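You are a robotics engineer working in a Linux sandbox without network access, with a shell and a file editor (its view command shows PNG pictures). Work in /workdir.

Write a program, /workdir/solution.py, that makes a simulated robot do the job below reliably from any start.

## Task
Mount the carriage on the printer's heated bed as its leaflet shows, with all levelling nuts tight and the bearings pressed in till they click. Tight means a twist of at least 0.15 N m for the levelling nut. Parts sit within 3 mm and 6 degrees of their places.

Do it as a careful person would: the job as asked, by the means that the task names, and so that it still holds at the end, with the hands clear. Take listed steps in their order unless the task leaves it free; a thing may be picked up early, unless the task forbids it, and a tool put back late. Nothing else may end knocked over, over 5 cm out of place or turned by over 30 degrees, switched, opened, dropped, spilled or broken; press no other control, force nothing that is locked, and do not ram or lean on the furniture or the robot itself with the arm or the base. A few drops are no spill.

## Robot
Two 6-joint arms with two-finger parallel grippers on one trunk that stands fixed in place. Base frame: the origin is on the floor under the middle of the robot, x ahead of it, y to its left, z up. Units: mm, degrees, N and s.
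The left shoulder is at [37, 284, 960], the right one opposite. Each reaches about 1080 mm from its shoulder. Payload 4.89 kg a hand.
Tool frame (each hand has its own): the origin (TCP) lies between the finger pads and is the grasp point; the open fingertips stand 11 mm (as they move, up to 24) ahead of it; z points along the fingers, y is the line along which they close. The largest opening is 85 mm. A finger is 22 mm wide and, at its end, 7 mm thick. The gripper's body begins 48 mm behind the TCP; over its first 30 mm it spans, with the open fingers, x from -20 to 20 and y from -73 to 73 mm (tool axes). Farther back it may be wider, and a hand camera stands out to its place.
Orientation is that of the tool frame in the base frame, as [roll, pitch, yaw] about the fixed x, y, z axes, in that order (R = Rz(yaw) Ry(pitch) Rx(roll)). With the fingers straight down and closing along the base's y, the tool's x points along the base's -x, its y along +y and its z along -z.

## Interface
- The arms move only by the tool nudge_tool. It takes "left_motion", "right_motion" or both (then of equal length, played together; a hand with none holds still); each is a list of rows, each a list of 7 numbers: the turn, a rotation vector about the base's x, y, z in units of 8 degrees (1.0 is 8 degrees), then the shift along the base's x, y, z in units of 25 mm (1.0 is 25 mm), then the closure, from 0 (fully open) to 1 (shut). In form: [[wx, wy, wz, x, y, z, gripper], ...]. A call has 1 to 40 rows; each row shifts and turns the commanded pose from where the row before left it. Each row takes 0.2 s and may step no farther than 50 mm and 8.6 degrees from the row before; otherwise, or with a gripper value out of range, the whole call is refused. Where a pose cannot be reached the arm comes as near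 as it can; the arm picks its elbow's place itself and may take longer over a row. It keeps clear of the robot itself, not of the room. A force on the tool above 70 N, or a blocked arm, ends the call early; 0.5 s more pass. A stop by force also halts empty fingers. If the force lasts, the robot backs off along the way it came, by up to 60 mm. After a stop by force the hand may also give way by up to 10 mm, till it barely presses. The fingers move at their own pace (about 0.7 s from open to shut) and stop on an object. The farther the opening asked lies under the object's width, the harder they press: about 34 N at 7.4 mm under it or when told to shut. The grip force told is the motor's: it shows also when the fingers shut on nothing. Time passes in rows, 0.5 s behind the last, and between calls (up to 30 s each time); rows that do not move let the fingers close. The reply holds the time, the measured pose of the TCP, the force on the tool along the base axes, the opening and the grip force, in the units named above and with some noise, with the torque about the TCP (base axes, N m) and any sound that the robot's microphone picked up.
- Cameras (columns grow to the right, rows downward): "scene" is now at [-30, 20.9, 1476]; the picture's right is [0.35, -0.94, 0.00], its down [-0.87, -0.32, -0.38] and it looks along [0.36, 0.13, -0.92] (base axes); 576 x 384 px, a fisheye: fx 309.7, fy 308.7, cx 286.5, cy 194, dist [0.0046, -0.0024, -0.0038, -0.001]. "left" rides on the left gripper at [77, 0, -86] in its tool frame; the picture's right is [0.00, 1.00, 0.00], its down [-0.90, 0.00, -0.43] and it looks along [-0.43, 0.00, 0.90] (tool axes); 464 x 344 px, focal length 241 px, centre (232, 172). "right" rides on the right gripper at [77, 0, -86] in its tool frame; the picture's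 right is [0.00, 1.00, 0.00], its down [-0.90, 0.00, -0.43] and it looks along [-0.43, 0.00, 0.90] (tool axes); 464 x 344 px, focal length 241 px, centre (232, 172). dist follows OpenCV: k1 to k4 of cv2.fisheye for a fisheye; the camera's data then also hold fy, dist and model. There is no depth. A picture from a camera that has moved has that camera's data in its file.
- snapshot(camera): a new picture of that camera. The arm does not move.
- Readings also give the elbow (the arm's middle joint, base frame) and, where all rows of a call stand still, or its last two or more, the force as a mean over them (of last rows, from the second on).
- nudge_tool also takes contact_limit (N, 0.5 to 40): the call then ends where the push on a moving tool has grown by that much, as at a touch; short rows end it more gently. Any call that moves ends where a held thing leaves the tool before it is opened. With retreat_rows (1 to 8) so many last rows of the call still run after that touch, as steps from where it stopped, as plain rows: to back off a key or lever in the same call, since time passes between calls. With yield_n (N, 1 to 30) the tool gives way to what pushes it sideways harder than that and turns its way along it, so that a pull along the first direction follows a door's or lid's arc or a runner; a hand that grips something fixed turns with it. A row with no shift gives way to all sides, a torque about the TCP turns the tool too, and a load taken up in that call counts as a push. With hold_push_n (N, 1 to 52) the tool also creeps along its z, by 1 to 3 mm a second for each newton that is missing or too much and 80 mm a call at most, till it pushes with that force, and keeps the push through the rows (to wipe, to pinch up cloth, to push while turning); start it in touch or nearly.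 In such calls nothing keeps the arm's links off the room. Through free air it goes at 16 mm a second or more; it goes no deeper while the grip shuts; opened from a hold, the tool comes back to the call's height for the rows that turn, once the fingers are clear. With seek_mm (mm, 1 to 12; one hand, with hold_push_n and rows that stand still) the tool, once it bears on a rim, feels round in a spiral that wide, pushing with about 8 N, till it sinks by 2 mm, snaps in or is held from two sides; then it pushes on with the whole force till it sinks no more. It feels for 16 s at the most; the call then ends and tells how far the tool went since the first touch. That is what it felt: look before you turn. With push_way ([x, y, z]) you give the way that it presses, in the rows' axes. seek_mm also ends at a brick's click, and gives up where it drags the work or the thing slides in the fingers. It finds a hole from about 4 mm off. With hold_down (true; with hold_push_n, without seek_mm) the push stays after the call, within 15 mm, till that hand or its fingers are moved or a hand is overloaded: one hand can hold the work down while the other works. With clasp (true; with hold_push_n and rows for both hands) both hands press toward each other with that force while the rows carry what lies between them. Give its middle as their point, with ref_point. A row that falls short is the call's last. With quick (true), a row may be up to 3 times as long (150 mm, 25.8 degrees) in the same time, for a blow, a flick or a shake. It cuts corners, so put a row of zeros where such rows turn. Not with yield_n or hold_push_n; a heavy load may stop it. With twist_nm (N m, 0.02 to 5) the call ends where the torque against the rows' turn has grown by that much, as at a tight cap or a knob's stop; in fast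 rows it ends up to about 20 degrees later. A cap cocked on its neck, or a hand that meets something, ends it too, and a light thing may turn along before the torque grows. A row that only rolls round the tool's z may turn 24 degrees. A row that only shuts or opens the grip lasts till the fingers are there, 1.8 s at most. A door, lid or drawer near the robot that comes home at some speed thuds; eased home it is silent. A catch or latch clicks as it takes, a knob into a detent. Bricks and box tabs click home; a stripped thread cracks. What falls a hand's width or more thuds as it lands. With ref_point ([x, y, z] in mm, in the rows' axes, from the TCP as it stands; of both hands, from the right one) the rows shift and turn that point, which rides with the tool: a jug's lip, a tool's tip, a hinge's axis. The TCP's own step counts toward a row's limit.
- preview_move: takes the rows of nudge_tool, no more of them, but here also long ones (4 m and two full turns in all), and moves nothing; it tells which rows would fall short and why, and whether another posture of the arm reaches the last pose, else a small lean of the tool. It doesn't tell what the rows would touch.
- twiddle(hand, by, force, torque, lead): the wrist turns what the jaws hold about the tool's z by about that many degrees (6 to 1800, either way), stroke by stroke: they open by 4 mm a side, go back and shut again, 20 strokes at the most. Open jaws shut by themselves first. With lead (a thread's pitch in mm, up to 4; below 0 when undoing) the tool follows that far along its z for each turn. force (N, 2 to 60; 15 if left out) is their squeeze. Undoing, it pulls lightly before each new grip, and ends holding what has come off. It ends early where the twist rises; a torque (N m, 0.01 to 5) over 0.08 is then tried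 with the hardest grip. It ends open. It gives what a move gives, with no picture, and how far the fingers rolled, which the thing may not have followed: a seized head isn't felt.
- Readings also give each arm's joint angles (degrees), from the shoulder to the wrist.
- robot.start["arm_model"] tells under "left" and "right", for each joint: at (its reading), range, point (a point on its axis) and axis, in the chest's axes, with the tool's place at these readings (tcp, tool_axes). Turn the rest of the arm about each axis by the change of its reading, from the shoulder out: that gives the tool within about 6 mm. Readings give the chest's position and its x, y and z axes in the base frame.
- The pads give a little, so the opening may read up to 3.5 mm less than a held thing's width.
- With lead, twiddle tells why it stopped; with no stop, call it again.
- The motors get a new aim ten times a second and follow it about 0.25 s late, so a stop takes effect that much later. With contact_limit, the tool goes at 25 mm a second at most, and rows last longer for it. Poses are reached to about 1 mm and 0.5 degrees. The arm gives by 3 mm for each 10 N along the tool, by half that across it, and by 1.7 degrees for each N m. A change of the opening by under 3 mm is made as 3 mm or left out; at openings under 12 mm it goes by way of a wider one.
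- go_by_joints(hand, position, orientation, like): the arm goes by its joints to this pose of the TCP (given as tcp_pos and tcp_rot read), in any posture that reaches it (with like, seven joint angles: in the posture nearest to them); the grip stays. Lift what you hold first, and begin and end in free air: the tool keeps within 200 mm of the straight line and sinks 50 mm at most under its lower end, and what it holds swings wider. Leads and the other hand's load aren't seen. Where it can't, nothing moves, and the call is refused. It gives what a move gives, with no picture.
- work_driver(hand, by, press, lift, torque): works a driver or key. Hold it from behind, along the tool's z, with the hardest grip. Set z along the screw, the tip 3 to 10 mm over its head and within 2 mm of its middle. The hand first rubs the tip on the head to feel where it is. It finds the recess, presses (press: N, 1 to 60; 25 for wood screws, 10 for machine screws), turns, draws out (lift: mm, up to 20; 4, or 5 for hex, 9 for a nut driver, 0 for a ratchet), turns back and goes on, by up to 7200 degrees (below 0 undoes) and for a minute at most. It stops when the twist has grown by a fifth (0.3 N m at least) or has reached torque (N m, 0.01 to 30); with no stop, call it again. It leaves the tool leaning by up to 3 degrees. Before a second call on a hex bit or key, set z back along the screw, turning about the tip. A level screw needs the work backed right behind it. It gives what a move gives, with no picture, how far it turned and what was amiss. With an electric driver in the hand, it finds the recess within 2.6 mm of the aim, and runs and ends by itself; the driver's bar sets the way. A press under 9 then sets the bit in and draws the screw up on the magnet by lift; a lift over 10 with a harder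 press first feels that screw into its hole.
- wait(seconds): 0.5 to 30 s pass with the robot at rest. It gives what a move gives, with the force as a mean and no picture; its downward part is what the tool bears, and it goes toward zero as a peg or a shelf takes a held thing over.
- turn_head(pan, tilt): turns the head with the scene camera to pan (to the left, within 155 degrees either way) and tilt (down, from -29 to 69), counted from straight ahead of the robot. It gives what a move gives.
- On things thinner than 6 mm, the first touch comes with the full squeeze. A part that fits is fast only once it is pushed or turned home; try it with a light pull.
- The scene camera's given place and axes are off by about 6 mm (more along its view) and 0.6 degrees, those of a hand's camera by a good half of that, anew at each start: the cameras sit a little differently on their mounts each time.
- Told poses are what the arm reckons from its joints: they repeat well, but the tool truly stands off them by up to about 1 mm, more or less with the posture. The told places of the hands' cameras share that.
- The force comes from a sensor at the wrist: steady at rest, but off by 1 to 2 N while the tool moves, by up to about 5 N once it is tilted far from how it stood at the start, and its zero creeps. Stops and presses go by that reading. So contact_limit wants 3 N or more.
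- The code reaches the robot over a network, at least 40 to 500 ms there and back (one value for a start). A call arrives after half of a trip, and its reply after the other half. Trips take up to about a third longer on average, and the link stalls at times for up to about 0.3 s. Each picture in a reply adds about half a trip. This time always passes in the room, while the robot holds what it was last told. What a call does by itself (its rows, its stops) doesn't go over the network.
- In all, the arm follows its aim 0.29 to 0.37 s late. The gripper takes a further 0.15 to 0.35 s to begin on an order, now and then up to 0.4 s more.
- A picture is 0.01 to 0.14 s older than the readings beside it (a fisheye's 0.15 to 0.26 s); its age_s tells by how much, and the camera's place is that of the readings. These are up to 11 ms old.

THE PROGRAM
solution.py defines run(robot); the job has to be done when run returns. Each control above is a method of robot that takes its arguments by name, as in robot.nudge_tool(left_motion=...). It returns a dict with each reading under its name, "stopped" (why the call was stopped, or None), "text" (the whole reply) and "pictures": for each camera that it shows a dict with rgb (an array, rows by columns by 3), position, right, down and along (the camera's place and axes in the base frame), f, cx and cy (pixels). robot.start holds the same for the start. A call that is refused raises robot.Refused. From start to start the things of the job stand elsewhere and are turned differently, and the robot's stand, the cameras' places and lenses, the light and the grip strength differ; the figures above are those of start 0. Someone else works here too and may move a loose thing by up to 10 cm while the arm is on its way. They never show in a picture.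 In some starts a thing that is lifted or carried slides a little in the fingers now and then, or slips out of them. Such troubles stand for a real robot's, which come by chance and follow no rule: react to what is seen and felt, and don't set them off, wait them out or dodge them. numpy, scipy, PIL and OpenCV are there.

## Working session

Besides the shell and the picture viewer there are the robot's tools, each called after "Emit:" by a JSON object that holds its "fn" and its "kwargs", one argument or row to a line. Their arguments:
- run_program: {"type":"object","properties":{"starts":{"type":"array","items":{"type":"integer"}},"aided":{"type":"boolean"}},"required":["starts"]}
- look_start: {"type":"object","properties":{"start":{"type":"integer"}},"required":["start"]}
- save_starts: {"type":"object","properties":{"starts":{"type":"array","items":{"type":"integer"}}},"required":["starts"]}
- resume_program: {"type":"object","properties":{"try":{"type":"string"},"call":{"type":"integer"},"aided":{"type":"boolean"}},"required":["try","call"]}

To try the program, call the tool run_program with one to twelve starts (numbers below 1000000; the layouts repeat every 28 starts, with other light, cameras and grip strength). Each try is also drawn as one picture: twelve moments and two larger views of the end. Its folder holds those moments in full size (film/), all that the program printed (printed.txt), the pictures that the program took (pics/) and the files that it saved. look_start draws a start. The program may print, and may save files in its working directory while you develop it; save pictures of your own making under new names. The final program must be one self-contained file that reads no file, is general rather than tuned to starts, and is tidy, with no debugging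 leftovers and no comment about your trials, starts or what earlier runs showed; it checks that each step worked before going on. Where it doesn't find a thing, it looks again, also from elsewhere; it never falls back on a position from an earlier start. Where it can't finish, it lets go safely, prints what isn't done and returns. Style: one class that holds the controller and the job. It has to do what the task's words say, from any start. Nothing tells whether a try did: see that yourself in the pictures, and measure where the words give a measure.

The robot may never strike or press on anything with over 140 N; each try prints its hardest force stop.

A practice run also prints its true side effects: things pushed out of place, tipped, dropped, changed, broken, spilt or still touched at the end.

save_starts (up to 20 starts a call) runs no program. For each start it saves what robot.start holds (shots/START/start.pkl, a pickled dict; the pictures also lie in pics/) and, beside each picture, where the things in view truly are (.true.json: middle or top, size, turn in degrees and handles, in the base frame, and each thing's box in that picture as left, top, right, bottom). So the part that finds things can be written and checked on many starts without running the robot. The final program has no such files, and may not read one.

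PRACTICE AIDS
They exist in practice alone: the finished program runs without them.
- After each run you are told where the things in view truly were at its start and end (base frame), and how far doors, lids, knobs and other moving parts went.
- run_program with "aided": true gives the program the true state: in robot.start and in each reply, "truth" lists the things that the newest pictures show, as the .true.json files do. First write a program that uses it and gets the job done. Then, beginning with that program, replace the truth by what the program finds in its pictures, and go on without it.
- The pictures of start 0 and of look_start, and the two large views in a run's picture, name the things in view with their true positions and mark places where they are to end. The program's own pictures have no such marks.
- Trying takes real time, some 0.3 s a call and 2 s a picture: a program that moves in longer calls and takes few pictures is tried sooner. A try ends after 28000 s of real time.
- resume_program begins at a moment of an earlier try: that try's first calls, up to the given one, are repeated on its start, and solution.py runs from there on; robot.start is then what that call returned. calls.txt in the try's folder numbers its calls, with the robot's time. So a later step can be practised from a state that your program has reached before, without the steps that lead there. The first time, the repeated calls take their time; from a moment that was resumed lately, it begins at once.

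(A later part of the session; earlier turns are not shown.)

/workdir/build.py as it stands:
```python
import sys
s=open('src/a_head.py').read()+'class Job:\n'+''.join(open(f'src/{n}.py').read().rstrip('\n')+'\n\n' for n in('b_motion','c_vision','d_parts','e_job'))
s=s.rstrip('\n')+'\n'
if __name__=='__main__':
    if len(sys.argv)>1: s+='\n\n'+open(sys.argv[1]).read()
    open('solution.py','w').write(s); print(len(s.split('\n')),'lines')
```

Emit:
{"fn": "run_program", "kwargs": {
  "starts": [104,105,106,107,108,109,110,111,125,128],
  "aided": true
}}

```text
start 104: the program ran to its end; ended at 2323 s after 1236 calls; force stops 0; side effects: none; picture: runs/028_start104/film.png
truly, at the start (base frame, mm): heated bed middle [855.0, -50.0, 759.0], turned -90.0 degrees; bed carriage middle [840.0, 179.0, 763.0], turned -6.0 degrees; silicone spacer middle [707.0, 82.0, 749.0], turned 18.0 degrees; silicone spacer middle [711.0, 16.0, 749.0], turned -114.0 degrees; silicone spacer middle [713.0, 273.0, 749.0], turned -48.0 degrees; silicone spacer middle [680.0, -156.0, 749.0], turned 140.0 degrees; levelling nut middle [774.0, -358.0, 747.0], turned 42.0 degrees; linear bearing middle [969.0, -311.0, 747.0], turned -84.0 degrees; levelling nut middle [976.0, -202.0, 747.0], turned 47.0 degrees; linear bearing middle [675.0, -331.0, 747.0], turned 34.0 degrees; levelling nut middle [717.0, -100.0, 747.0], turned 178.0 degrees; linear bearing middle [705.0, -216.0, 747.0], turned 2.0 degrees; levelling nut middle [686.0, -271.0, 747.0], turned -96.0 degrees; red lead middle [730.0, -467.0, 742.0]; red plug middle [707.0, -582.0, 746.0], turned -180.0 degrees; red plug middle [753.0, -582.0, 746.0], turned 180.0 degrees
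truly, at the end (base frame, mm): heated bed middle [805.0, -37.0, 759.0], turned -90.0 degrees; bed carriage middle [806.0, -37.0, 774.0], turned -90.0 degrees; silicone spacer middle [871.0, 43.0, 754.0], turned 132.0 degrees; silicone spacer middle [739.0, 43.0, 754.0], turned -117.0 degrees; levelling nut middle [739.0, 43.0, 774.0], turned 32.0 degrees; levelling nut middle [871.0, 43.0, 774.0], turned -57.0 degrees; levelling nut middle [872.0, -117.0, 774.0], turned -100.0 degrees; levelling nut middle [740.0, -117.0, 774.0], turned -97.0 degrees
here bed stand
t151 Looking again: the fingers did not close on the spacer
t373 Looking again: dropped here
t798 Looking again: the nut slid in the fingers
t1076 Looking again: dropped bed
t1874 Looking again: spoiled stand
t2148 Looking again: stopped in row 4 (right hand): the held thing left the tool; the commanded pose is now the measured one
The carriage is mounted.
Rs~0 ! Rn~0 PULL-48,12 Rs Ls <here> ! Ls Rs^90 Ls Ls~10 Ls Ls~35 Rs Lc Rn ! Rn 0.25 Rn~0 Ln <bed> ! Ln Rn~10 Ln 0.25 Rn 0.29 Ln^180 Rn^90 Ln 0.25 0.26 0.26 0.27 0.26 Rb Rb <stand> ! Rb~5 Rb Rb^180 Rb Rb ! Rb sim 2323 real 3349

start 105: the program ran to its end; ended at 995 s after 671 calls; force stops 0; side effects: none; picture: runs/028_start105/film.png
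truly, at the start (base frame, mm): heated bed middle [805.0, 115.0, 759.0], turned -88.0 degrees; bed carriage middle [817.0, 327.0, 763.0], turned -5.0 degrees; silicone spacer middle [635.0, 162.0, 749.0], turned 90.0 degrees; silicone spacer middle [649.0, 89.0, 749.0], turned -23.0 degrees; silicone spacer middle [690.0, 432.0, 749.0], turned -96.0 degrees; silicone spacer middle [737.0, -42.0, 749.0], turned 77.0 degrees; levelling nut middle [643.0, -175.0, 747.0], turned -160.0 degrees; linear bearing middle [960.0, -150.0, 747.0], turned -17.0 degrees; levelling nut middle [746.0, -127.0, 747.0], turned 71.0 degrees; linear bearing middle [908.0, -186.0, 747.0], turned 159.0 degrees; levelling nut middle [668.0, -81.0, 747.0], turned 32.0 degrees; levelling nut middle [655.0, 13.0, 747.0], turned -176.0 degrees; linear bearing middle [694.0, -130.0, 747.0], turned 6.0 degrees; red lead middle [680.0, -317.0, 742.0]; blue lead middle [770.0, -317.0, 742.0]; red plug middle [657.0, -432.0, 746.0], turned -180.0 degrees
truly, at the end (base frame, mm): heated bed middle [805.0, 115.0, 759.0], turned -88.0 degrees; bed carriage middle [817.0, 327.0, 763.0], turned -5.0 degrees; silicone spacer middle [869.0, 196.0, 754.0], turned 89.0 degrees; silicone spacer middle [690.0, 432.0, 749.0], turned -96.0 degrees; silicone spacer middle [874.0, 37.0, 754.0], turned -121.0 degrees; levelling nut middle [643.0, -175.0, 747.0], turned -160.0 degrees; linear bearing middle [960.0, -150.0, 747.0], turned -17.0 degrees; levelling nut middle [746.0, -127.0, 747.0], turned 71.0 degrees; linear bearing middle [908.0, -186.0, 747.0], turned 159.0 degrees; levelling nut middle [668.0, -81.0, 747.0], turned 32.0 degrees; linear bearing middle [951.0, -16.0, 747.0], turned 152.0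 degrees; levelling nut middle [655.0, 13.0, 747.0], turned -176.0 degrees; bearing rack middle [860.0, -105.0, 743.0], turned -90.0 degrees; blue lead middle [770.0, -317.0, 742.0]; wiring chart middle [1064.0, -480.0, 873.0], turned -90.0 degrees; red lead middle [680.0, -317.0, 742.0]
here here here
t180 Looking again: dropped here
t369 Looking again: no spacer is in sight and within reach
t426 Looking again: no spacer is in sight and within reach
t490 Looking again: no spacer is in sight and within reach
t552 Looking again: no spacer is in sight and within reach
t619 Looking again: no spacer is in sight and within reach
t684 Looking again: no spacer is in sight and within reach
t747 Looking again: no spacer is in sight and within reach
t807 Looking again: no spacer is in sight and within reach
t869 Looking again: no spacer is in sight and within reach
t934 Looking again: no spacer is in sight and within reach
t994 ^^^^^
  File "solution.py", line 1333, in fit_next
    raise RuntimeError(f"no {kind} is in sight and within reach")
RuntimeError: no spacer is in sight and within reach

During handling of the above exception, another exception occurred:

Traceback (most recent call last):
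  File "solution.py", line 1477, in run
    try: j.work()
         ~~~~~~^^
  File "solution.py", line 1388, in work
    self.step()
    ~~~~~~~~~^^
  File "solution.py", line 1472, in step
    if s.n > MOST: raise KeyError(str(e))
                   ^^^^^^^^^^^^^^^^^^^^^^
KeyError: 'no spacer is in sight and within reach'

Ls Ls <here> ! Ls Ls Ls^90 Ls ! ! ! ! ! ! ! ! ! ! ! sim 994 real 1173

start 106: the program ran to its end; ended at 1554 s after 782 calls; force stops 0; side effects: none; picture: runs/028_start106/film.png
truly, at the start (base frame, mm): heated bed middle [790.0, -101.0, 759.0], turned -94.0 degrees; bed carriage middle [851.0, 121.0, 763.0], turned 171.0 degrees; silicone spacer middle [934.0, -34.0, 749.0], turned 141.0 degrees; silicone spacer middle [656.0, -146.0, 749.0], turned -1.0 degrees; silicone spacer middle [690.0, 35.0, 749.0], turned 124.0 degrees; silicone spacer middle [728.0, -280.0, 749.0], turned 170.0 degrees; levelling nut middle [927.0, -188.0, 747.0], turned 73.0 degrees; linear bearing middle [731.0, -390.0, 747.0], turned -95.0 degrees; levelling nut middle [684.0, -312.0, 747.0], turned -12.0 degrees; linear bearing middle [636.0, -100.0, 747.0], turned 49.0 degrees; levelling nut middle [1020.0, -296.0, 747.0], turned -7.0 degrees; linear bearing middle [783.0, -306.0, 747.0], turned -20.0 degrees; levelling nut middle [653.0, -246.0, 747.0], turned 66.0 degrees; linear bearing middle [784.0, -251.0, 747.0], turned -85.0 degrees; red lead middle [680.0, -517.0, 742.0]; blue lead middle [770.0, -517.0, 742.0]
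truly, at the end (base frame, mm): heated bed middle [793.0, -99.0, 759.0], turned -95.0 degrees; bed carriage middle [794.0, -100.0, 774.0], turned 85.0 degrees; silicone spacer middle [720.0, -173.0, 754.0], turned -155.0 degrees; silicone spacer middle [735.0, -13.0, 754.0], turned 151.0 degrees; levelling nut middle [866.0, -25.0, 774.0], turned -100.0 degrees; levelling nut middle [735.0, -13.0, 774.0], turned 7.0 degrees; linear bearing middle [828.0, -75.0, 775.0], turned -96.0 degrees; levelling nut middle [720.0, -173.0, 774.0], turned 1.0 degrees; linear bearing middle [765.0, -70.0, 775.0], turned -94.0 degrees; levelling nut middle [852.0, -185.0, 774.0], turned -175.0 degrees; linear bearing middle [760.0, -124.0, 775.0], turned -96.0 degrees; red lead middle [680.0, -517.0, 742.0]
bed here here
t166 Looking again: dropped bed
t574 Looking again: dropped here
t635 Looking again: the fingers did not close on the nut
t1389 Looking again: dropped here
The carriage is mounted.
Rs Rs <bed> ! Rs Rs Rs~15 Ls Lc Rn 0.23 Rn <here> ! Rn Rn ! Rn Rn^180 Rn~10 Rn 0.24 Rn^90 Rn 0.25 Rn~20 Rn 0.25 0.29 0.23 0.24 0.28 Rb Rb <here> ! Rb Rb Rb sim 1554 real 2378

start 107: the program ran to its end; ended at 1641 s after 848 calls; force stops 1, the hardest at 82 N; side effects: none; picture: runs/028_start107/film.png
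truly, at the start (base frame, mm): heated bed middle [721.0, -88.0, 759.0], turned -126.0 degrees; bed carriage middle [518.0, 117.0, 763.0], turned -20.0 degrees; silicone spacer middle [499.0, -77.0, 749.0], turned 164.0 degrees; silicone spacer middle [434.0, 7.0, 749.0], turned -26.0 degrees; silicone spacer middle [561.0, -41.0, 749.0], turned 97.0 degrees; silicone spacer middle [626.0, 28.0, 749.0], turned -149.0 degrees; levelling nut middle [971.0, -110.0, 747.0], turned 61.0 degrees; linear bearing middle [872.0, -39.0, 747.0], turned -28.0 degrees; levelling nut middle [760.0, -349.0, 747.0], turned -143.0 degrees; linear bearing middle [698.0, -291.0, 747.0], turned -172.0 degrees; levelling nut middle [788.0, -292.0, 747.0], turned -2.0 degrees; linear bearing middle [815.0, 46.0, 747.0], turned 97.0 degrees; levelling nut middle [647.0, -255.0, 747.0], turned 175.0 degrees; linear bearing middle [771.0, -233.0, 747.0], turned -166.0 degrees; carriage rest middle [540.0, 92.0, 746.0], turned 69.0 degrees; printer bed leaflet middle [864.0, 185.0, 873.0], turned -43.0 degrees
truly, at the end (base frame, mm): heated bed middle [724.0, -87.0, 759.0], turned -127.0 degrees; bed carriage middle [724.0, -87.0, 774.0], turned 53.0 degrees; silicone spacer middle [623.0, -110.0, 754.0], turned -136.0 degrees; silicone spacer middle [720.0, 17.0, 754.0], turned 144.0 degrees; levelling nut middle [728.0, -190.0, 774.0], turned 98.0 degrees; levelling nut middle [825.0, -63.0, 774.0], turned 38.0 degrees; linear bearing middle [766.0, -85.0, 775.0], turned 53.0 degrees; levelling nut middle [623.0, -110.0, 774.0], turned -14.0 degrees; linear bearing middle [682.0, -89.0, 775.0], turned 52.0 degrees; levelling nut middle [720.0, 17.0, 774.0], turned 55.0 degrees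; linear bearing middle [715.0, -46.0, 775.0], turned -127.0 degrees
bed edge stand
t151 Looking again: dropped bed
t640 Looking again: spoiled edge
Looking again: stopped in row 4 (left hand): the force on the tool passed its limit at 82 N (the readings are from after the stop); the commanded pose is now the measured one
t1444 Looking again: spoiled stand
The carriage is mounted.
Ls Ls <bed> ! Ls Rs Ls Rs^90 Rs Lc Rn 0.24 Ln <edge> ! Rn 0.26 Rn~15 Rn 0.26 Rn Ln Rn^90 Ln 0.27 0.24 0.23 0.25 0.26 Rb Rb <stand> ! Rb Rb Rb^180 Rb sim 1641 real 2460

start 108: the program ran to its end; ended at 916 s after 615 calls; force stops 0; side effects: none; picture: runs/028_start108/film.png
truly, at the start (base frame, mm): heated bed middle [805.0, 100.0, 759.0], turned -90.0 degrees; bed carriage middle [863.0, 340.0, 763.0], turned 11.0 degrees; silicone spacer middle [664.0, 178.0, 749.0], turned 146.0 degrees; silicone spacer middle [686.0, 375.0, 749.0], turned 112.0 degrees; silicone spacer middle [705.0, 255.0, 749.0], turned 77.0 degrees; silicone spacer middle [719.0, 295.0, 749.0], turned 58.0 degrees; levelling nut middle [941.0, 127.0, 747.0], turned -14.0 degrees; linear bearing middle [697.0, -81.0, 747.0], turned -160.0 degrees; levelling nut middle [947.0, -47.0, 747.0], turned 118.0 degrees; linear bearing middle [678.0, 19.0, 747.0], turned 167.0 degrees; levelling nut middle [766.0, -106.0, 747.0], turned -138.0 degrees; linear bearing middle [628.0, -132.0, 747.0], turned 144.0 degrees; levelling nut middle [643.0, 80.0, 747.0], turned -172.0 degrees; linear bearing middle [791.0, -171.0, 747.0], turned 92.0 degrees; red lead middle [680.0, -317.0, 742.0]; carriage rest middle [844.0, 320.0, 746.0], turned -8.0 degrees
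truly, at the end (base frame, mm): heated bed middle [797.0, 108.0, 759.0], turned -90.0 degrees; bed carriage middle [863.0, 340.0, 763.0], turned 11.0 degrees; silicone spacer middle [863.0, 28.0, 754.0], turned -79.0 degrees; silicone spacer middle [863.0, 188.0, 754.0], turned -103.0 degrees; levelling nut middle [941.0, 127.0, 747.0], turned -14.0 degrees; levelling nut middle [947.0, -47.0, 747.0], turned 118.0 degrees; levelling nut middle [766.0, -106.0, 747.0], turned -138.0 degrees; levelling nut middle [643.0, 80.0, 747.0], turned -172.0 degrees; bearing rack middle [860.0, -105.0, 743.0], turned -90.0 degrees; blue lead middle [770.0, -317.0, 742.0]; wiring chart middle [1064.0, -480.0, 873.0], turned -90.0 degrees; red lead middle [680.0, -317.0, 742.0]; printer bed leaflet middle [1104.0, 131.0, 873.0], turned -87.0 degrees
here here stand
t134 Looking again: dropped here
t276 Looking again: no spacer is in sight and within reach
t334 Looking again: no spacer is in sight and within reach
t395 Looking again: no spacer is in sight and within reach
t457 Looking again: no spacer is in sight and within reach
t548 Looking again: no spacer is in sight and within reach
t597 Looking again: no spacer is in sight and within reach
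t655 Looking again: no spacer is in sight and within reach
t728 Looking again: there is no spacer where one was seen
t783 Looking again: no spacer is in sight and within reach
t861 Looking again: there is no spacer where one was seen
t916 ^^^^^
  File "solution.py", line 1333, in fit_next
    raise RuntimeError(f"no {kind} is in sight and within reach")
RuntimeError: no spacer is in sight and within reach

During handling of the above exception, another exception occurred:

Traceback (most recent call last):
  File "solution.py", line 1477, in run
    try: j.work()
         ~~~~~~^^
  File "solution.py", line 1388, in work
    self.step()
    ~~~~~~~~~^^
  File "solution.py", line 1472, in step
    if s.n > MOST: raise KeyError(str(e))
                   ^^^^^^^^^^^^^^^^^^^^^^
KeyError: 'no spacer is in sight and within reach'

Ls Ls <here> ! Ls Ls ! ! ! ! PULL-8,8 ! ! ! Rs ! ! Ls ! ! sim 916 real 1118

start 109: the program ran to its end; ended at 690 s after 472 calls; force stops 6, the hardest at 70 N; side effects: hb spacer2 on the floor; picture: runs/028_start109/film.png
truly, at the start (base frame, mm): heated bed middle [625.0, -68.0, 759.0], turned -45.0 degrees; bed carriage middle [467.0, 130.0, 763.0], turned 48.0 degrees; silicone spacer middle [408.0, -71.0, 749.0], turned 131.0 degrees; silicone spacer middle [545.0, -228.0, 749.0], turned 141.0 degrees; silicone spacer middle [479.0, -111.0, 749.0], turned -32.0 degrees; levelling nut middle [806.0, -290.0, 747.0], turned 24.0 degrees; linear bearing middle [725.0, -269.0, 747.0], turned -104.0 degrees; levelling nut middle [633.0, -281.0, 747.0], turned 26.0 degrees; linear bearing middle [900.0, -221.0, 747.0], turned 112.0 degrees; levelling nut middle [945.0, -133.0, 747.0], turned -61.0 degrees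; linear bearing middle [740.0, 39.0, 747.0], turned -176.0 degrees; levelling nut middle [830.0, -31.0, 747.0], turned 68.0 degrees; linear bearing middle [761.0, -442.0, 747.0], turned -73.0 degrees; printer bed leaflet middle [901.0, 127.0, 873.0], turned -44.0 degrees
truly, at the end (base frame, mm): heated bed middle [625.0, -68.0, 759.0], turned -45.0 degrees; bed carriage middle [467.0, 130.0, 763.0], turned 48.0 degrees; silicone spacer middle [408.0, -71.0, 749.0], turned 131.0 degrees; silicone spacer middle [432.0, -66.0, 749.0], turned -35.0 degrees; silicone spacer middle [522.0, -58.0, 754.0], turned 1.0 degrees; levelling nut middle [806.0, -290.0, 747.0], turned 24.0 degrees; linear bearing middle [725.0, -269.0, 747.0], turned -104.0 degrees; levelling nut middle [633.0, -281.0, 747.0], turned 26.0 degrees; linear bearing middle [900.0, -221.0, 747.0], turned 112.0 degrees; levelling nut middle [945.0, -133.0, 747.0], turned -61.0 degrees; linear bearing middle [740.0, 39.0, 747.0], turned -176.0 degrees; levelling nut middle [830.0, -31.0, 747.0], turned 68.0 degrees; linear bearing middle [761.0, -442.0, 747.0], turned -73.0 degrees
here bed here
t137 Looking again: the fingers did not close on the spacer
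t195 Looking again: dropped here
Looking again: the left hand fell short of its goal
Looking again: stopped in row 6 (left hand): the arm was blocked; the commanded pose is now the measured one
Looking again: the left hand fell short of its goal
Looking again: stopped in row 3 (left hand): the force on the tool passed its limit at 70 N (the readings are from after the stop); the commanded pose is now the measured one
Looking again: stopped in row 4 (left hand): the force on the tool passed its limit at 70 N (the readings are from after the stop); the commanded pose is now the measured one
Looking again: the left hand fell short of its goal
Looking again: the left hand fell short of its goal
Looking again: the left hand fell short of its goal
Looking again: stopped in row 3 (left hand): the force on the tool passed its limit at 70 N (the readings are from after the stop); the commanded pose is now the measured one
Looking again: stopped in row 4 (left hand): the force on the tool passed its limit at 70 N (the readings are from after the stop); the commanded pose is now the measured one
Looking again: stopped in row 4 (left hand): the force on the tool passed its limit at 70 N (the readings are from after the stop); the commanded pose is now the measured one
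Looking again: the left hand fell short of its goal
Looking again: stopped in row 6 (left hand): the arm was blocked; the commanded pose is now the measured one
Looking again: the left hand fell short of its goal
Looking again: stopped in row 6 (left hand): the arm was blocked; the commanded pose is now the measured one
Looking again: the left hand fell short of its goal
Looking again: stopped in row 6 (left hand): the arm was blocked; the commanded pose is now the measured one
Looking again: stopped in row 4 (left hand): the force on the tool passed its limit at 70 N (the readings are from after the stop); the commanded pose is now the measured one
Looking again: the left hand fell short of its goal
The hands could not be taken away: the left hand fell short of its goal
Not done: 3 x spacer not fitted, 1 x carriage not fitted, 4 x nut not fitted, 4 x bearing not fitted
Rs Ls ! Ls <here> ! sim 690 real 803

start 110: the program ran to its end; ended at 2955 s after 1683 calls; force stops 0; side effects: hb carriage is still touched; hb bearing4 is still touched; picture: runs/028_start110/film.png
truly, at the start (base frame, mm): heated bed middle [860.0, -92.0, 759.0], turned -84.0 degrees; bed carriage middle [837.0, 176.0, 763.0], turned 89.0 degrees; silicone spacer middle [680.0, 54.0, 749.0], turned 113.0 degrees; silicone spacer middle [722.0, 53.0, 749.0], turned -115.0 degrees; silicone spacer middle [689.0, -297.0, 749.0], turned 151.0 degrees; silicone spacer middle [991.0, -83.0, 749.0], turned -16.0 degrees; levelling nut middle [717.0, -154.0, 747.0], turned 140.0 degrees; linear bearing middle [818.0, -250.0, 747.0], turned -70.0 degrees; levelling nut middle [879.0, -379.0, 747.0], turned -90.0 degrees; linear bearing middle [815.0, -411.0, 747.0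], turned 5.0 degrees; levelling nut middle [774.0, -347.0, 747.0], turned 151.0 degrees; linear bearing middle [1003.0, -227.0, 747.0], turned 63.0 degrees; levelling nut middle [755.0, -285.0, 747.0], turned 59.0 degrees; red lead middle [730.0, -517.0, 742.0]; carriage rest middle [867.0, 166.0, 746.0], turned 0.0 degrees; blue lead middle [820.0, -517.0, 742.0]
truly, at the end (base frame, mm): heated bed middle [790.0, -69.0, 759.0], turned -81.0 degrees; bed carriage middle [790.0, -69.0, 774.0], turned 99.0 degrees; silicone spacer middle [712.0, -1.0, 754.0], turned 119.0 degrees; silicone spacer middle [739.0, -158.0, 754.0], turned 32.0 degrees; levelling nut middle [738.0, -159.0, 774.0], turned 129.0 degrees; levelling nut middle [712.0, -1.0, 774.0], turned 75.0 degrees; levelling nut middle [843.0, 21.0, 774.0], turned -48.0 degrees; linear bearing middle [754.0, -47.0, 777.0], turned -81.0 degrees; carriage rest middle [867.0, 166.0, 746.0], turned 0.0 degrees; bearing rack middle [894.0, -277.0, 743.0], turned -107.0 degrees; printer bed leaflet middle [1169.0, -192.0, 873.0], turned -88.0 degrees
bed bed stand
t223 Looking again: dropped bed
t657 Looking again: dropped bed
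t1010 Looking again: there is no nut where one was seen
t1439 Looking again: spoiled stand
t1622 Looking again: the bearing does not go onto its place
t1818 Looking again: the bearing does not go onto its place
t2008 Looking again: the bearing does not go onto its place
t2196 Looking again: the bearing does not go onto its place
t2377 Looking again: the bearing does not go onto its place
t2574 Looking again: the bearing does not go onto its place
t2773 Looking again: the bearing does not go onto its place
t2955 ^^^^^^^^
  File "solution.py", line 1216, in put_on
    raise RuntimeError(f"the {kind} does not go onto its place")
RuntimeError: the bearing does not go onto its place

During handling of the above exception, another exception occurred:

Traceback (most recent call last):
  File "solution.py", line 1477, in run
    try: j.work()
         ~~~~~~^^
  File "solution.py", line 1388, in work
    self.step()
    ~~~~~~~~~^^
  File "solution.py", line 1472, in step
    if s.n > MOST: raise KeyError(str(e))
                   ^^^^^^^^^^^^^^^^^^^^^^
KeyError: 'the bearing does not go onto its place'

Ln~0 PULL-56,24 Rs Ls <bed> ! Rs~0 Ls Rs Rs~20 Rs Lc Rn 0.29 Ln <bed> ! Rn~0 Ln 0.24 Rn 0.24 Rn~25 ! Rn~25 Rn~15^90 Rn^90 Rn 0.24 0.26 0.28 0.25 0.27 Rb Rb <stand> ! Rb ! Rb ! Rb ! Rb ! Rb ! Rb ! Rb ! Rb ! sim 2955 real 5272

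start 111: the program ran to its end; ended at 1922 s after 1043 calls; force stops 0; side effects: none; picture: runs/028_start111/film.png
truly, at the start (base frame, mm): heated bed middle [804.0, 111.0, 759.0], turned -92.0 degrees; bed carriage middle [844.0, 362.0, 763.0], turned -77.0 degrees; silicone spacer middle [635.0, 246.0, 749.0], turned -60.0 degrees; silicone spacer middle [678.0, 140.0, 749.0], turned 67.0 degrees; silicone spacer middle [621.0, -63.0, 749.0], turned -151.0 degrees; silicone spacer middle [642.0, 54.0, 749.0], turned -99.0 degrees; levelling nut middle [749.0, -110.0, 747.0], turned -129.0 degrees; linear bearing middle [961.0, 175.0, 747.0], turned -68.0 degrees; levelling nut middle [675.0, -30.0, 747.0], turned 170.0 degrees; linear bearing middle [745.0, -49.0, 747.0], turned -164.0 degrees; levelling nut middle [950.0, -205.0, 747.0], turned -151.0 degrees; linear bearing middle [773.0, -213.0, 747.0], turned 174.0 degrees; levelling nut middle [945.0, -73.0, 747.0], turned -121.0 degrees; linear bearing middle [676.0, -170.0, 747.0], turned -137.0 degrees; red lead middle [680.0, -317.0, 742.0]; red plug middle [657.0, -432.0, 746.0], turned -180.0 degrees
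truly, at the end (base frame, mm): heated bed middle [805.0, 111.0, 759.0], turned -92.0 degrees; bed carriage middle [806.0, 111.0, 774.0], turned -92.0 degrees; silicone spacer middle [735.0, 34.0, 754.0], turned 25.0 degrees; silicone spacer middle [874.0, 189.0, 754.0], turned -33.0 degrees; silicone spacer middle [743.0, 194.0, 754.0], turned -180.0 degrees; silicone spacer middle [868.0, 29.0, 754.0], turned 67.0 degrees; levelling nut middle [725.0, 62.0, 752.0], turned -31.0 degrees; linear bearing middle [961.0, 175.0, 747.0], turned -68.0 degrees; levelling nut middle [742.0, 194.0, 774.0], turned 117.0 degrees; levelling nut middle [868.0, 29.0, 774.0], turned -12.0 degrees; levelling nut middle [874.0, 188.0, 774.0], turned 103.0 degrees; linear bearing middle [676.0, -170.0, 747.0], turned -137.0 degrees; bearing rack middle [860.0, -105.0, 743.0], turned -90.0 degrees; printer bed leaflet middle [1102.0, 103.0, 873.0], turned -87.0 degrees; carriage rest middle [842.0, 348.0, 746.0], turned 13.0 degrees
here bed stand
t97 Looking again: the fingers did not close on the spacer
t196 Looking again: dropped here
t659 Looking again: dropped bed
t1059 Looking again: there is no nut where one was seen
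t1163 Looking again: there is no nut where one was seen
t1280 Looking again: the hand met something beside the part
t1387 Looking again: there is no nut where one was seen
t1490 Looking again: there is no nut where one was seen
t1595 Looking again: there is no nut where one was seen
t1704 Looking again: there is no nut where one was seen
t1812 Looking again: there is no nut where one was seen
t1922 ^^^^^^^^^^^
  File "solution.py", line 976, in inspect
    raise RuntimeError(f"there is no {part.kind} where one was seen")
RuntimeError: there is no nut where one was seen

During handling of the above exception, another exception occurred:

Traceback (most recent call last):
  File "solution.py", line 1477, in run
    try: j.work()
         ~~~~~~^^
  File "solution.py", line 1388, in work
    self.step()
    ~~~~~~~~~^^
  File "solution.py", line 1472, in step
    if s.n > MOST: raise KeyError(str(e))
                   ^^^^^^^^^^^^^^^^^^^^^^
KeyError: 'there is no nut where one was seen'

Ls ! Ls Ls <here> ! Ls Ls Rs Rs^90 Rs Lc Ln 0.28 Ln <bed> ! Rn~5 Ln 0.23 Rn~10 Ln 0.24 Rn Rn^180 ! Ln Rn^180 ! Ln~25 Rn^180 ! Ln Rn^180 ! Ln Rn^180 ! Ln Rn^180 ! Ln Rn^180 ! Ln Rn^180 ! Ln Rn^180 ! sim 1922 real 2689

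start 125: the program ran to its end; ended at 1688 s after 1000 calls; force stops 0; side effects: hb nut3 on the floor; picture: runs/028_start125/film.png
truly, at the start (base frame, mm): heated bed middle [812.0, 23.0, 759.0], turned 92.0 degrees; bed carriage middle [785.0, 275.0, 763.0], turned -176.0 degrees; silicone spacer middle [741.0, 163.0, 749.0], turned 86.0 degrees; silicone spacer middle [629.0, 236.0, 749.0], turned 85.0 degrees; silicone spacer middle [642.0, 20.0, 749.0], turned 61.0 degrees; silicone spacer middle [682.0, -198.0, 749.0], turned -9.0 degrees; levelling nut middle [674.0, -38.0, 747.0], turned 78.0 degrees; linear bearing middle [777.0, -157.0, 747.0], turned -54.0 degrees; levelling nut middle [764.0, -229.0, 747.0], turned 25.0 degrees; linear bearing middle [700.0, -268.0, 747.0], turned -168.0 degrees; levelling nut middle [637.0, 177.0, 747.0], turned -159.0 degrees; linear bearing middle [695.0, -158.0, 747.0], turned -173.0 degrees; levelling nut middle [666.0, -100.0, 747.0], turned -175.0 degrees; linear bearing middle [897.0, -290.0, 747.0], turned 96.0 degrees; red lead middle [680.0, -417.0, 742.0]; blue lead middle [770.0, -417.0, 742.0]
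truly, at the end (base frame, mm): heated bed middle [812.0, 22.0, 759.0], turned 92.0 degrees; bed carriage middle [813.0, 22.0, 774.0], turned 92.0 degrees; silicone spacer middle [876.0, 104.0, 754.0], turned -56.0 degrees; levelling nut middle [744.0, 100.0, 774.0], turned -46.0 degrees; levelling nut middle [880.0, -56.0, 774.0], turned 114.0 degrees; levelling nut middle [876.0, 104.0, 774.0], turned 85.0 degrees; blue lead middle [770.0, -417.0, 742.0]; blue plug middle [793.0, -532.0, 746.0], turned 180.0 degrees; blue plug middle [747.0, -532.0, 746.0], turned -180.0 degrees; red lead middle [680.0, -417.0, 742.0]; red plug middle [703.0, -532.0, 746.0], turned 180.0 degrees; red plug middle [657.0, -532.0, 746.0], turned -180.0 degrees; green plug middle [793.0, -627.0, 746.0], turned 0.0 degrees; green plug middle [747.0, -627.0, 746.0], turned 0.0 degrees; yellow plug middle [703.0, -627.0, 746.0], turned 0.0 degrees; bearing rack middle [860.0, -205.0, 743.0], turned -90.0 degrees
bed here here
t142 Looking again: dropped bed
t591 Looking again: dropped here
t952 Looking again: there is no nut where one was seen
t1030 Looking again: there is no nut where one was seen
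t1112 Looking again: there is no nut where one was seen
t1192 Looking again: there is no nut where one was seen
t1270 Looking again: there is no nut where one was seen
t1356 Looking again: there is no nut where one was seen
t1439 Looking again: there is no nut where one was seen
t1517 Looking again: there is no nut where one was seen
t1601 Looking again: there is no nut where one was seen
t1688 ^^^^^^^^^^^
  File "solution.py", line 976, in inspect
    raise RuntimeError(f"there is no {part.kind} where one was seen")
RuntimeError: there is no nut where one was seen

During handling of the above exception, another exception occurred:

Traceback (most recent call last):
  File "solution.py", line 1477, in run
    try: j.work()
         ~~~~~~^^
  File "solution.py", line 1388, in work
    self.step()
    ~~~~~~~~~^^
  File "solution.py", line 1472, in step
    if s.n > MOST: raise KeyError(str(e))
                   ^^^^^^^^^^^^^^^^^^^^^^
KeyError: 'there is no nut where one was seen'

Rs Ls <bed> ! Ls Ls Ls Ls^90 Rs Lc Rn 0.23 Ln <here> ! Ln 0.25 Rn 0.23 Rn ! Rn ! Rn ! Rn ! Rn ! Rn ! Rn ! Rn ! Rn ! Rn ! sim 1688 real 2231

start 128: the program ran to its end; ended at 1704 s after 999 calls; force stops 0; side effects: none; picture: runs/028_start128/film.png
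truly, at the start (base frame, mm): heated bed middle [890.0, 66.0, 759.0], turned 8.0 degrees; bed carriage middle [912.0, 268.0, 763.0], turned 4.0 degrees; silicone spacer middle [687.0, 138.0, 749.0], turned -71.0 degrees; silicone spacer middle [684.0, 60.0, 749.0], turned 68.0 degrees; silicone spacer middle [734.0, 62.0, 749.0], turned -127.0 degrees; silicone spacer middle [697.0, 18.0, 749.0], turned 62.0 degrees; levelling nut middle [680.0, -251.0, 747.0], turned 85.0 degrees; linear bearing middle [722.0, -48.0, 747.0], turned 25.0 degrees; levelling nut middle [784.0, -101.0, 747.0], turned -132.0 degrees; linear bearing middle [751.0, -252.0, 747.0], turned 63.0 degrees; levelling nut middle [719.0, -147.0, 747.0], turned 128.0 degrees; linear bearing middle [824.0, -187.0, 747.0], turned -151.0 degrees; levelling nut middle [1003.0, -181.0, 747.0], turned 6.0 degrees; linear bearing middle [997.0, -63.0, 747.0], turned 167.0 degrees; red lead middle [730.0, -367.0, 742.0]; red plug middle [707.0, -482.0, 746.0], turned -180.0 degrees
truly, at the end (base frame, mm): heated bed middle [779.0, 16.0, 759.0], turned 7.0 degrees; bed carriage middle [780.0, 16.0, 774.0], turned 7.0 degrees; silicone spacer middle [867.0, -40.0, 754.0], turned 33.0 degrees; levelling nut middle [866.0, -40.0, 774.0], turned -150.0 degrees; levelling nut middle [836.0, 25.0, 762.0], turned -74.0 degrees; levelling nut middle [851.0, 91.0, 774.0], turned -9.0 degrees; linear bearing middle [824.0, -187.0, 747.0], turned -151.0 degrees; levelling nut middle [692.0, 73.0, 774.0], turned -67.0 degrees; linear bearing middle [997.0, -63.0, 747.0], turned 167.0 degrees; bearing rack middle [910.0, -155.0, 743.0], turned -90.0 degrees; blue lead middle [820.0, -367.0, 742.0]; printer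 bed leaflet middle [1143.0, 23.0, 873.0], turned -91.0 degrees; wiring chart middle [1114.0, -530.0, 873.0], turned -90.0 degrees
here bed stand
t303 Looking again: dropped here
t670 Looking again: dropped bed
t1003 Looking again: the hand met something beside the part
t1114 Looking again: the hand met something beside the part
t1178 Looking again: no nut is in sight and within reach
t1249 Looking again: no nut is in sight and within reach
t1336 Looking again: there is no nut where one was seen
t1422 Looking again: there is no nut where one was seen
t1485 Looking again: no nut is in sight and within reach
t1577 Looking again: there is no nut where one was seen
t1638 Looking again: no nut is in sight and within reach
t1704 ~~~~~^^^^^^
  File "solution.py", line 1333, in fit_next
    raise RuntimeError(f"no {kind} is in sight and within reach")
RuntimeError: no nut is in sight and within reach

During handling of the above exception, another exception occurred:

Traceback (most recent call last):
  File "solution.py", line 1477, in run
    try: j.work()
         ~~~~~~^^
  File "solution.py", line 1388, in work
    self.step()
    ~~~~~~~~~^^
  File "solution.py", line 1472, in step
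    if s.n > MOST: raise KeyError(str(e))
                   ^^^^^^^^^^^^^^^^^^^^^^
KeyError: 'no nut is in sight and within reach'

Ls~0 Ls~0 Rs~0 Lb~0 PULL-108,-48 Ls Rs <here> ! Rs Ls Rs Lc Ln 0.27 Rn <bed> ! Rn 0.24 Rn~15 Rn 0.23 Rn~35 Rn~35^90 ! Rn~35 Ln~35^90 ! ! ! Ln~35 ! Ln~35 ! ! Ln~35 ! ! ! sim 1704 real 2367
```

```bash
cd /workdir; cat lg.py; python3 lg.py 028_start105 0 430 'THINGS|TAKE|TROUBLE' | cut -c1-250; echo; python3 lg.py 028_start108 0 920 'THINGS|TAKE|TROUBLE' | cut -c1-250 | head -20
```

```text
import sys,re,glob
d=glob.glob(f'runs/*{sys.argv[1]}')[-1]; a,b=float(sys.argv[2]),float(sys.argv[3]); pat=sys.argv[4] if len(sys.argv)>4 else 'THINGS|TAKE|INSPECTED|TROUBLE|search'
for l in open(d+'/dev.txt'):
    if a<=float(l.split()[0])<=b and re.search(pat,l): print(re.sub(r' +',' ',l.rstrip()).replace('l[0. 0.] ','')[:230])
60 THINGS bed [804.9 115.3 744.6] y91.6 c[817 328] s[650 89] s[737 -42] s[635 162] s[771 437]?78 s[793 452]?87 n[655 14] n[668 -81] n[ 747 -125] n[ 642 -175] b[ 692 -130] b[ 914 -188] b[956 -16] b[ 966 -150]
104 THINGS bed [804.9 115.3 744.6] y91.6 c[817 328] s[635 163] s[650 89] s[737 -42] s[771 437]?77 s[793 452]?84 n[ 643 -174] n[ 746 -126] n[655 14] n[668 -80] b[ 696 -128] b[ 910 -186] b[956 -16] b[ 962 -150]
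104 TAKE Ls [649.9 89.1 748.6] y0.0 cost 0
155 TAKE Ls [635.5 162.8 748.6] y0.0 cost 0
180 TROUBLE dropped here
196 THINGS bed [805.8 116.1 744.6] y91.7 c[817 328] s[738 -42] s[700 27]?41 n[ 746 -126] n[ 643 -174] n[668 -80] n[656 15] b[ 696 -128] b[ 912 -186] b[956 -16] b[ 964 -150]
234 THINGS bed [805.8 116.1 744.6] y91.7 c[817 328] s[737 -42] s[699 27]?40 n[ 746 -126] n[ 643 -174] n[668 -80] n[656 14] b[ 696 -128] b[ 910 -186] b[954 -16] b[ 962 -150]
234 TAKE Ls [737. -42.5 748.6] y0.0 cost 1
287 TAKE Ls [699.4 27.5 748.6] y0.0 cost 16
296 TAKE Ls^90 [698.5 26.8 747.1] y69.6 cost 19
333 TAKE Ls [666.1 80.4 748.5] y-60.0 cost 0
369 TROUBLE no spacer is in sight and within reach
387 THINGS bed [805.9 116.1 744.6] y91.7 c[817 329] n[ 746 -126] n[ 643 -174] n[668 -80] n[656 15] b[ 696 -128] b[ 912 -186] b[956 -16] b[ 964 -150]
426 THINGS bed [805.9 116.1 744.6] y91.7 c[817 329] n[ 746 -126] n[ 643 -174] n[669 -80] n[656 15] b[ 696 -128] b[ 910 -186] b[954 -16] b[ 962 -150]
426 TROUBLE no spacer is in sight and within reach

60 THINGS bed [805.2 99.5 745. ] y89.9 c[864 339] s[664 177] s[705 254] s[719 294] s[686 374] n[644 80] n[941 126] n[948 -47] n[ 767 -107] b[ 628 -134] b[674 18] b[694 -84] b[ 790 -178]
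60 TAKE Ls [664.2 177. 749. ] y0.0 cost 0
109 TAKE Ls [685.9 374. 749. ] y0.0 cost 1
134 TROUBLE dropped here
150 THINGS bed [805.5 98.3 745. ] y90.1 c[863 339] s[705 254] s[719 294] n[ 766 -106] n[645 79] n[942 126] n[947 -46] b[ 630 -134] b[678 18] b[698 -80] b[ 790 -172]
185 THINGS bed [805.5 98.3 745. ] y90.1 c[863 339] s[705 255] s[720 294] n[ 766 -107] n[644 79] n[941 126] n[947 -47] b[ 628 -132] b[680 18] b[698 -80] b[ 790 -170]
185 TAKE Ls [705.1 254.7 749. ] y0.0 cost 1
237 TAKE Ls [719.8 294.5 749. ] y0.0 cost 2
276 TROUBLE no spacer is in sight and within reach
295 THINGS bed [805.3 98.3 745. ] y90.2 c[863 339] n[ 766 -106] n[645 80] n[942 125] n[948 -46] b[ 630 -134] b[680 18] b[698 -80] b[ 790 -172]
334 THINGS bed [805.3 98.3 745. ] y90.2 c[863 339] n[ 766 -106] n[644 79] n[941 126] n[947 -47] b[ 628 -132] b[680 18] b[698 -80] b[ 790 -170]
334 TROUBLE no spacer is in sight and within reach
358 THINGS bed [805.2 98.6 745. ] y90.2 c[863 339] n[ 766 -106] n[644 79] n[942 125] n[948 -46] b[ 630 -134] b[680 18] b[698 -80] b[ 790 -172]
395 THINGS bed [805.2 98.6 745. ] y90.2 c[864 339] n[ 766 -107] n[644 79] n[941 126] n[947 -47] b[ 628 -132] b[680 18] b[700 -80] b[ 790 -170]
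395 TROUBLE no spacer is in sight and within reach
418 THINGS bed [805.4 98.6 745. ] y90.0 c[863 339] n[ 767 -106] n[645 79] n[941 126] n[948 -47] b[ 630 -134] b[678 18] b[698 -80] b[ 790 -172]
457 THINGS bed [805.4 98.6 745. ] y90.0 c[863 339] n[ 766 -106] n[643 79] n[941 125] n[947 -47] b[ 628 -132] b[680 18] b[698 -80] b[ 790 -170]
457 TROUBLE no spacer is in sight and within reach
480 THINGS bed [805.8 98.8 745. ] y90.2 c[864 339] n[ 766 -106] n[644 79] n[942 126] n[948 -46] b[ 630 -134] b[680 18] b[698 -80] b[ 790 -172]
516 THINGS bed [805.8 98.8 745. ] y90.2 c[864 339] n[ 766 -107] n[644 79] n[941 126] n[947 -47] b[ 628 -132] b[680 18] b[698 -80] b[ 790 -170]
```

```bash
cd /workdir && python3 lg.py 028_start109 185 300 | cut -c1-220 | head -24; echo; python3 lg.py 028_start107 630 665 | cut -c1-220 | head -20
```

```text
195 TROUBLE dropped here
212 THINGS bed [624.9 -68.4 744.4] y135.0 c[468 131] s[410 -71] s[434 -66] s[336 129]?108 n[ 634 -281] n[ 807 -290] n[830 -30] n[ 946 -132] b[ 724 -270] b[742 38] b[ 762 -448] b[ 900 -222]
252 THINGS bed [624.9 -68.1 744.4] y135.0 c[468 130] s[432 -65] s[410 -71] n[ 634 -281] n[ 806 -290] n[830 -30] n[ 947 -132] b[ 724 -270] b[742 38] b[ 762 -448] b[ 900 -222]
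290 THINGS bed [624.5 -67.8 744.4] y135.0 c[468 130] s[410 -71] s[434 -66] s[338 131]?107 n[ 634 -280] n[ 806 -290] n[830 -31] n[ 946 -132] b[ 724 -270] b[742 38] b[ 762 -448] b[ 900 -222]

640 TROUBLE spoiled edge
659 THINGS bed [723.9 -88. 744.9] y53.1 n[ 789 -292] n[ 971 -110] n[ 612 -183]?33 n[1084 104]?120 b[ 702 -290] b[818 50] b[876 -40]?13 b[ 776 -234]?28 b[622 350]?141
```

```bash
cd /workdir && python3 lg.py 028_start110 1505 1625 'CARRIAGE|press_in|feel<put|SETTLED|TAKE|INSPECTED|set_fingers' | cut -c1-230 | head -40; cat rv.py crop.py
```

```text
1511 TAKE Rb [ 912. -232. 746.7] y72.0 cost 16
1524 INSPECTED bearing [ 911.2 -230.4 746.7] y66.0 TRUE d[3.2 1.6] z[744.0, 759.0] y-20.0 t0 TILT 90
1531 SETTLED [ 911.2 -230.4 796.5] err [ 0.2 -0.3]
1536 . set_fingers<take<fit_next r 2 [911.5, -230.5, 769.1] [-179.8, 0.2, -113.9] w 24.0 F [-0.2, -0.6, -0.6] T [0.1, -0.03, 0.02]
1541 CARRIAGE [805.8 -68. 766.2] y96.4 TRUE d[-0.2 -0. ] z[763.0, 785.0] y96.0 t0
1546 SETTLED [771.1 -44.7 811.8] err [0.1 0. ]
1549 . feel<put_on<fit_next r 9 {'contact_limit': 4.0} [771.9, -44.4, 795.0] [179.6, -0.1, -173.9] w 24.0 F [0.8, -0.9, 0.2] T [0.14, -0.01, 0.01] stopped in row 9 (right hand): the force on the tool changed by as much as was aske
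1551 . press_in<put_on<fit_next r 6 {'hold_push_n': 12} [772.7, -44.1, 793.7] [179.7, 0.3, -174.1] w 24.0 F [3.2, 0.8, 11.6] T [0.05, -0.08, -0.06]
1553 . press_in<put_on<fit_next r 6 {'hold_push_n': 28} [772.7, -44.1, 793.5] [179.7, 0.3, -174.1] w 24.0 F [-0.8, -0.7, 26.9] T [-0.08, 0.09, -0.07]
1555 . press_in<put_on<fit_next r 6 {'hold_push_n': 38} [772.7, -44.1, 793.4] [179.8, 0.4, -174.1] w 24.0 F [-3.6, -2.0, 36.7] T [-0.09, 0.14, -0.09]
1559 CARRIAGE [805.5 -68.6 766.2] y96.6 TRUE d[ 0.5 -0.6] z[763.0, 785.0] y96.0 t0
1562 SETTLED [770.6 -44.6 811.8] err [ 0. -0.2]
1565 . feel<put_on<fit_next r 9 {'contact_limit': 4.0} [771.2, -44.4, 795.0] [179.7, 0.1, -173.2] w 24.0 F [3.4, -0.3, 0.8] T [0.14, -0.04, 0.0]
1567 . press_in<put_on<fit_next r 6 {'hold_push_n': 12} [772.1, -44.2, 793.3] [179.9, 0.3, -173.2] w 24.0 F [3.5, -1.4, 10.9] T [0.05, -0.01, -0.01]
1569 . press_in<put_on<fit_next r 6 {'hold_push_n': 28} [772.1, -44.2, 793.2] [179.9, 0.4, -173.3] w 24.0 F [-1.2, -3.3, 27.8] T [-0.01, 0.15, -0.04]
1571 . press_in<put_on<fit_next r 6 {'hold_push_n': 38} [772.1, -44.1, 793.1] [179.9, 0.4, -173.3] w 24.0 F [-3.7, -4.6, 37.4] T [-0.03, 0.25, -0.06]
1574 CARRIAGE [804.8 -68.2 766.2] y96.6 TRUE d[ 0.8 -0.2] z[763.0, 785.0] y96.0 t0
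1578 SETTLED [770. -45.9 811.8] err [-0.3 -0.1]
1580 . feel<put_on<fit_next r 9 {'contact_limit': 4.0} [770.7, -45.7, 795.0] [-179.6, 0.0, -173.3] w 24.0 F [1.0, -0.2, 0.2] T [0.06, 0.05, 0.02] stopped in row 9 (right hand): the force on the tool changed by as much as was asked
1582 . press_in<put_on<fit_next r 6 {'hold_push_n': 12} [771.6, -45.2, 793.5] [-180.0, 0.1, -173.4] w 24.0 F [2.5, 1.3, 11.5] T [0.12, 0.01, 0.01]
1584 . press_in<put_on<fit_next r 6 {'hold_push_n': 28} [771.6, -45.2, 793.4] [-179.9, 0.1, -173.4] w 24.0 F [-3.3, -1.8, 27.5] T [0.11, 0.19, 0.0]
1586 . press_in<put_on<fit_next r 6 {'hold_push_n': 38} [771.6, -45.2, 793.3] [-179.9, 0.2, -173.4] w 24.0 F [-3.0, -2.6, 36.7] T [0.07, 0.27, -0.03]
1590 CARRIAGE [804.3 -68.5 766.2] y96.6 TRUE d[0.3 0.5] z[763.0, 785.0] y96.0 t0
1592 SETTLED [768.3 -45.5 811.8] err [ 0. -0.]
1595 . feel<put_on<fit_next r 10 {'contact_limit': 4.0} [769.1, -45.3, 796.3] [-179.9, 0.2, -173.4] w 24.0 F [1.3, -0.5, -0.2] T [0.07, 0.0, 0.02] stopped in row 10 (right hand): the force on the tool changed by as much as was ask
1597 . press_in<put_on<fit_next r 6 {'hold_push_n': 12} [770.8, -45.2, 793.4] [179.9, 0.5, -173.5] w 24.0 F [2.5, 0.5, 13.6] T [0.08, 0.09, -0.04]
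1599 . press_in<put_on<fit_next r 6 {'hold_push_n': 28} [770.8, -45.1, 793.3] [180.0, 0.5, -173.6] w 24.0 F [-1.4, -1.2, 26.8] T [0.02, 0.22, -0.06]
1601 . press_in<put_on<fit_next r 6 {'hold_push_n': 38} [770.9, -45.1, 793.2] [180.0, 0.6, -173.6] w 24.0 F [-4.6, -2.4, 38.5] T [-0.06, 0.34, -0.04]
1605 CARRIAGE [802.9 -68.7 766.2] y96.9 TRUE d[0.9 0.3] z[763.0, 785.0] y97.0 t0
1614 SETTLED [769.1 -45.6 811.8] err [0.2 0.5]
1616 . feel<put_on<fit_next r 9 {'contact_limit': 4.0} [769.2, -44.9, 794.1] [179.9, 0.1, -173.1] w 24.0 F [0.7, -0.2, 0.8] T [0.09, -0.03, 0.02]
1618 . press_in<put_on<fit_next r 6 {'hold_push_n': 12} [769.5, -44.9, 793.4] [-180.0, 0.1, -173.1] w 24.0 F [-3.1, -1.6, 11.9] T [-0.05, 0.08, 0.01]
1620 . press_in<put_on<fit_next r 6 {'hold_push_n': 28} [769.6, -44.8, 793.3] [-180.0, 0.1, -173.1] w 24.0 F [-7.3, -3.8, 27.1] T [-0.05, 0.21, 0.0]
1622 . press_in<put_on<fit_next r 6 {'hold_push_n': 38} [769.8, -44.8, 793.2] [-180.0, 0.2, -173.1] w 24.0 F [-9.9, -5.0, 36.8] T [-0.08, 0.32, -0.03]
"""helpers: reload the views of a dev run"""
import sys, glob, pickle, os, json
from build import s as src
exec(src)
from PIL import Image
np.set_printoptions(precision=2,suppress=True,linewidth=170)
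NAMES = {'linear bearing': 'bearing', 'levelling nut': 'nut', 'silicone spacer': 'spacer', 'bed carriage': 'carriage', 'heated bed': 'bed'}
class Run:
    def __init__(s, name):
        s.dir=glob.glob(f'runs/*{name}')[-1] if not os.path.isdir(name) else name
        s.V=pickle.load(open(s.dir+'/views.pkl','rb'))
        s.files=[f for f in sorted(glob.glob(s.dir+'/pics/*.png'),key=lambda f:int(os.path.basename(f).split('_')[0])) if not os.path.basename(f).startswith('000_') and 'scene' not in f]
    def job(s,n):
        v=s.V[n]; j=Job.__new__(Job); j.told_mount=v['told']; j.mount=dict(v['mount']); j.rim=dict(v.get('rim',dict.fromkeys(HANDS,BED_RIM))); j.table=v['table']; j.bed=v['bed']; j.empty=v['empty']
        j.held=v['held'] and SimpleNamespace(**v['held']); j.parts=[SimpleNamespace(**p) for p in v['parts']]
        j.tool=lambda hand: v['tool']; j.width=lambda hand: v['w']
        return j
    def view(s,n,j=None):
        v=s.V[n]; j=j or s.job(n)
        pic=dict(rgb=np.array(Image.open(s.files[n]).convert('RGB')),f=v['f'],cx=v['cx'],cy=v['cy'])
        w=j.make_view(v['hand'],pic,v['tool'],v['w']); w.raw=pic['rgb']; return w
    def recal(s):
        if 'rim' in s.V[0]: return
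        j=s.job(12)
        for h in HANDS:
            ns=[n for n in s.tagged('calib') if s.V[n]['hand']==h]
            j.bed=s.V[ns[-1]+1]['bed'].copy(); j.fit_camera(h,[s.view(n,j) for n in ns])
        for V in s.V: V['mount']=dict(j.mount); V['rim']=dict(j.rim)
    def tagged(s,t): return [n for n,v in enumerate(s.V) if v['tag'].startswith(t)]
def draw(j,v,edges=(),sc=2,crop=None,mask=False,cols=((255,255,0),(0,255,0),(255,0,255),(0,255,255))):
    im=v.raw.astype(np.float32)
    if mask: im[v.clear==0,2]+=50
    x0,y0,x1,y1=crop or (0,0,im.shape[1],im.shape[0])
    im=cv2.resize(np.clip(im[y0:y1,x0:x1],0,255).astype(np.uint8),None,fx=sc,fy=sc,interpolation=cv2.INTER_CUBIC)
    for k,e in enumerate(edges):
        for u in j.project(v,e[:,0] if e.ndim==3 else e):
            cv2.circle(im,tuple(int(a) for a in np.clip((u-(x0,y0)+.5)*sc-.5,-1e4,1e4).round()),1,cols[k%len(cols)],-1)
    return im
def sheet(ims,cols,name='v.png'):
    h=max(i.shape[0] for i in ims); w=max(i.shape[1] for i in ims)
    out=np.zeros((h*((len(ims)+cols-1)//cols),w*cols,3),np.uint8)
    for k,i in enumerate(ims): out[k//cols*h:k//cols*h+i.shape[0],k%cols*w:k%cols*w+i.shape[1]]=i
    Image.fromarray(out).save(name)
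from rv import *
ims=[]
for a in sys.argv[1:]:
    name,ns,*rest=a.split(':'); R=Run(name)
    for n in map(int,ns.split(',')):
        j=R.job(n); v=R.view(n)
        if rest:
            p=np.array(list(map(float,rest[0].split(',')))+[748]); h=int(rest[1]) if len(rest)>1 else 58
            u=np.clip(j.project(v,p).astype(int),h,(464-h,344-h)); im=draw(j,v,[p[None]],sc=348//(2*h),crop=(u[0]-h,u[1]-h,u[0]+h,u[1]+h))
        else: im=draw(j,v,sc=1)
        cv2.putText(im,'%s:%d'%(name[-3:],n),(3,14),0,.5,(255,255,0)); ims.append(im)
sheet(ims,min(len(ims),4))
```

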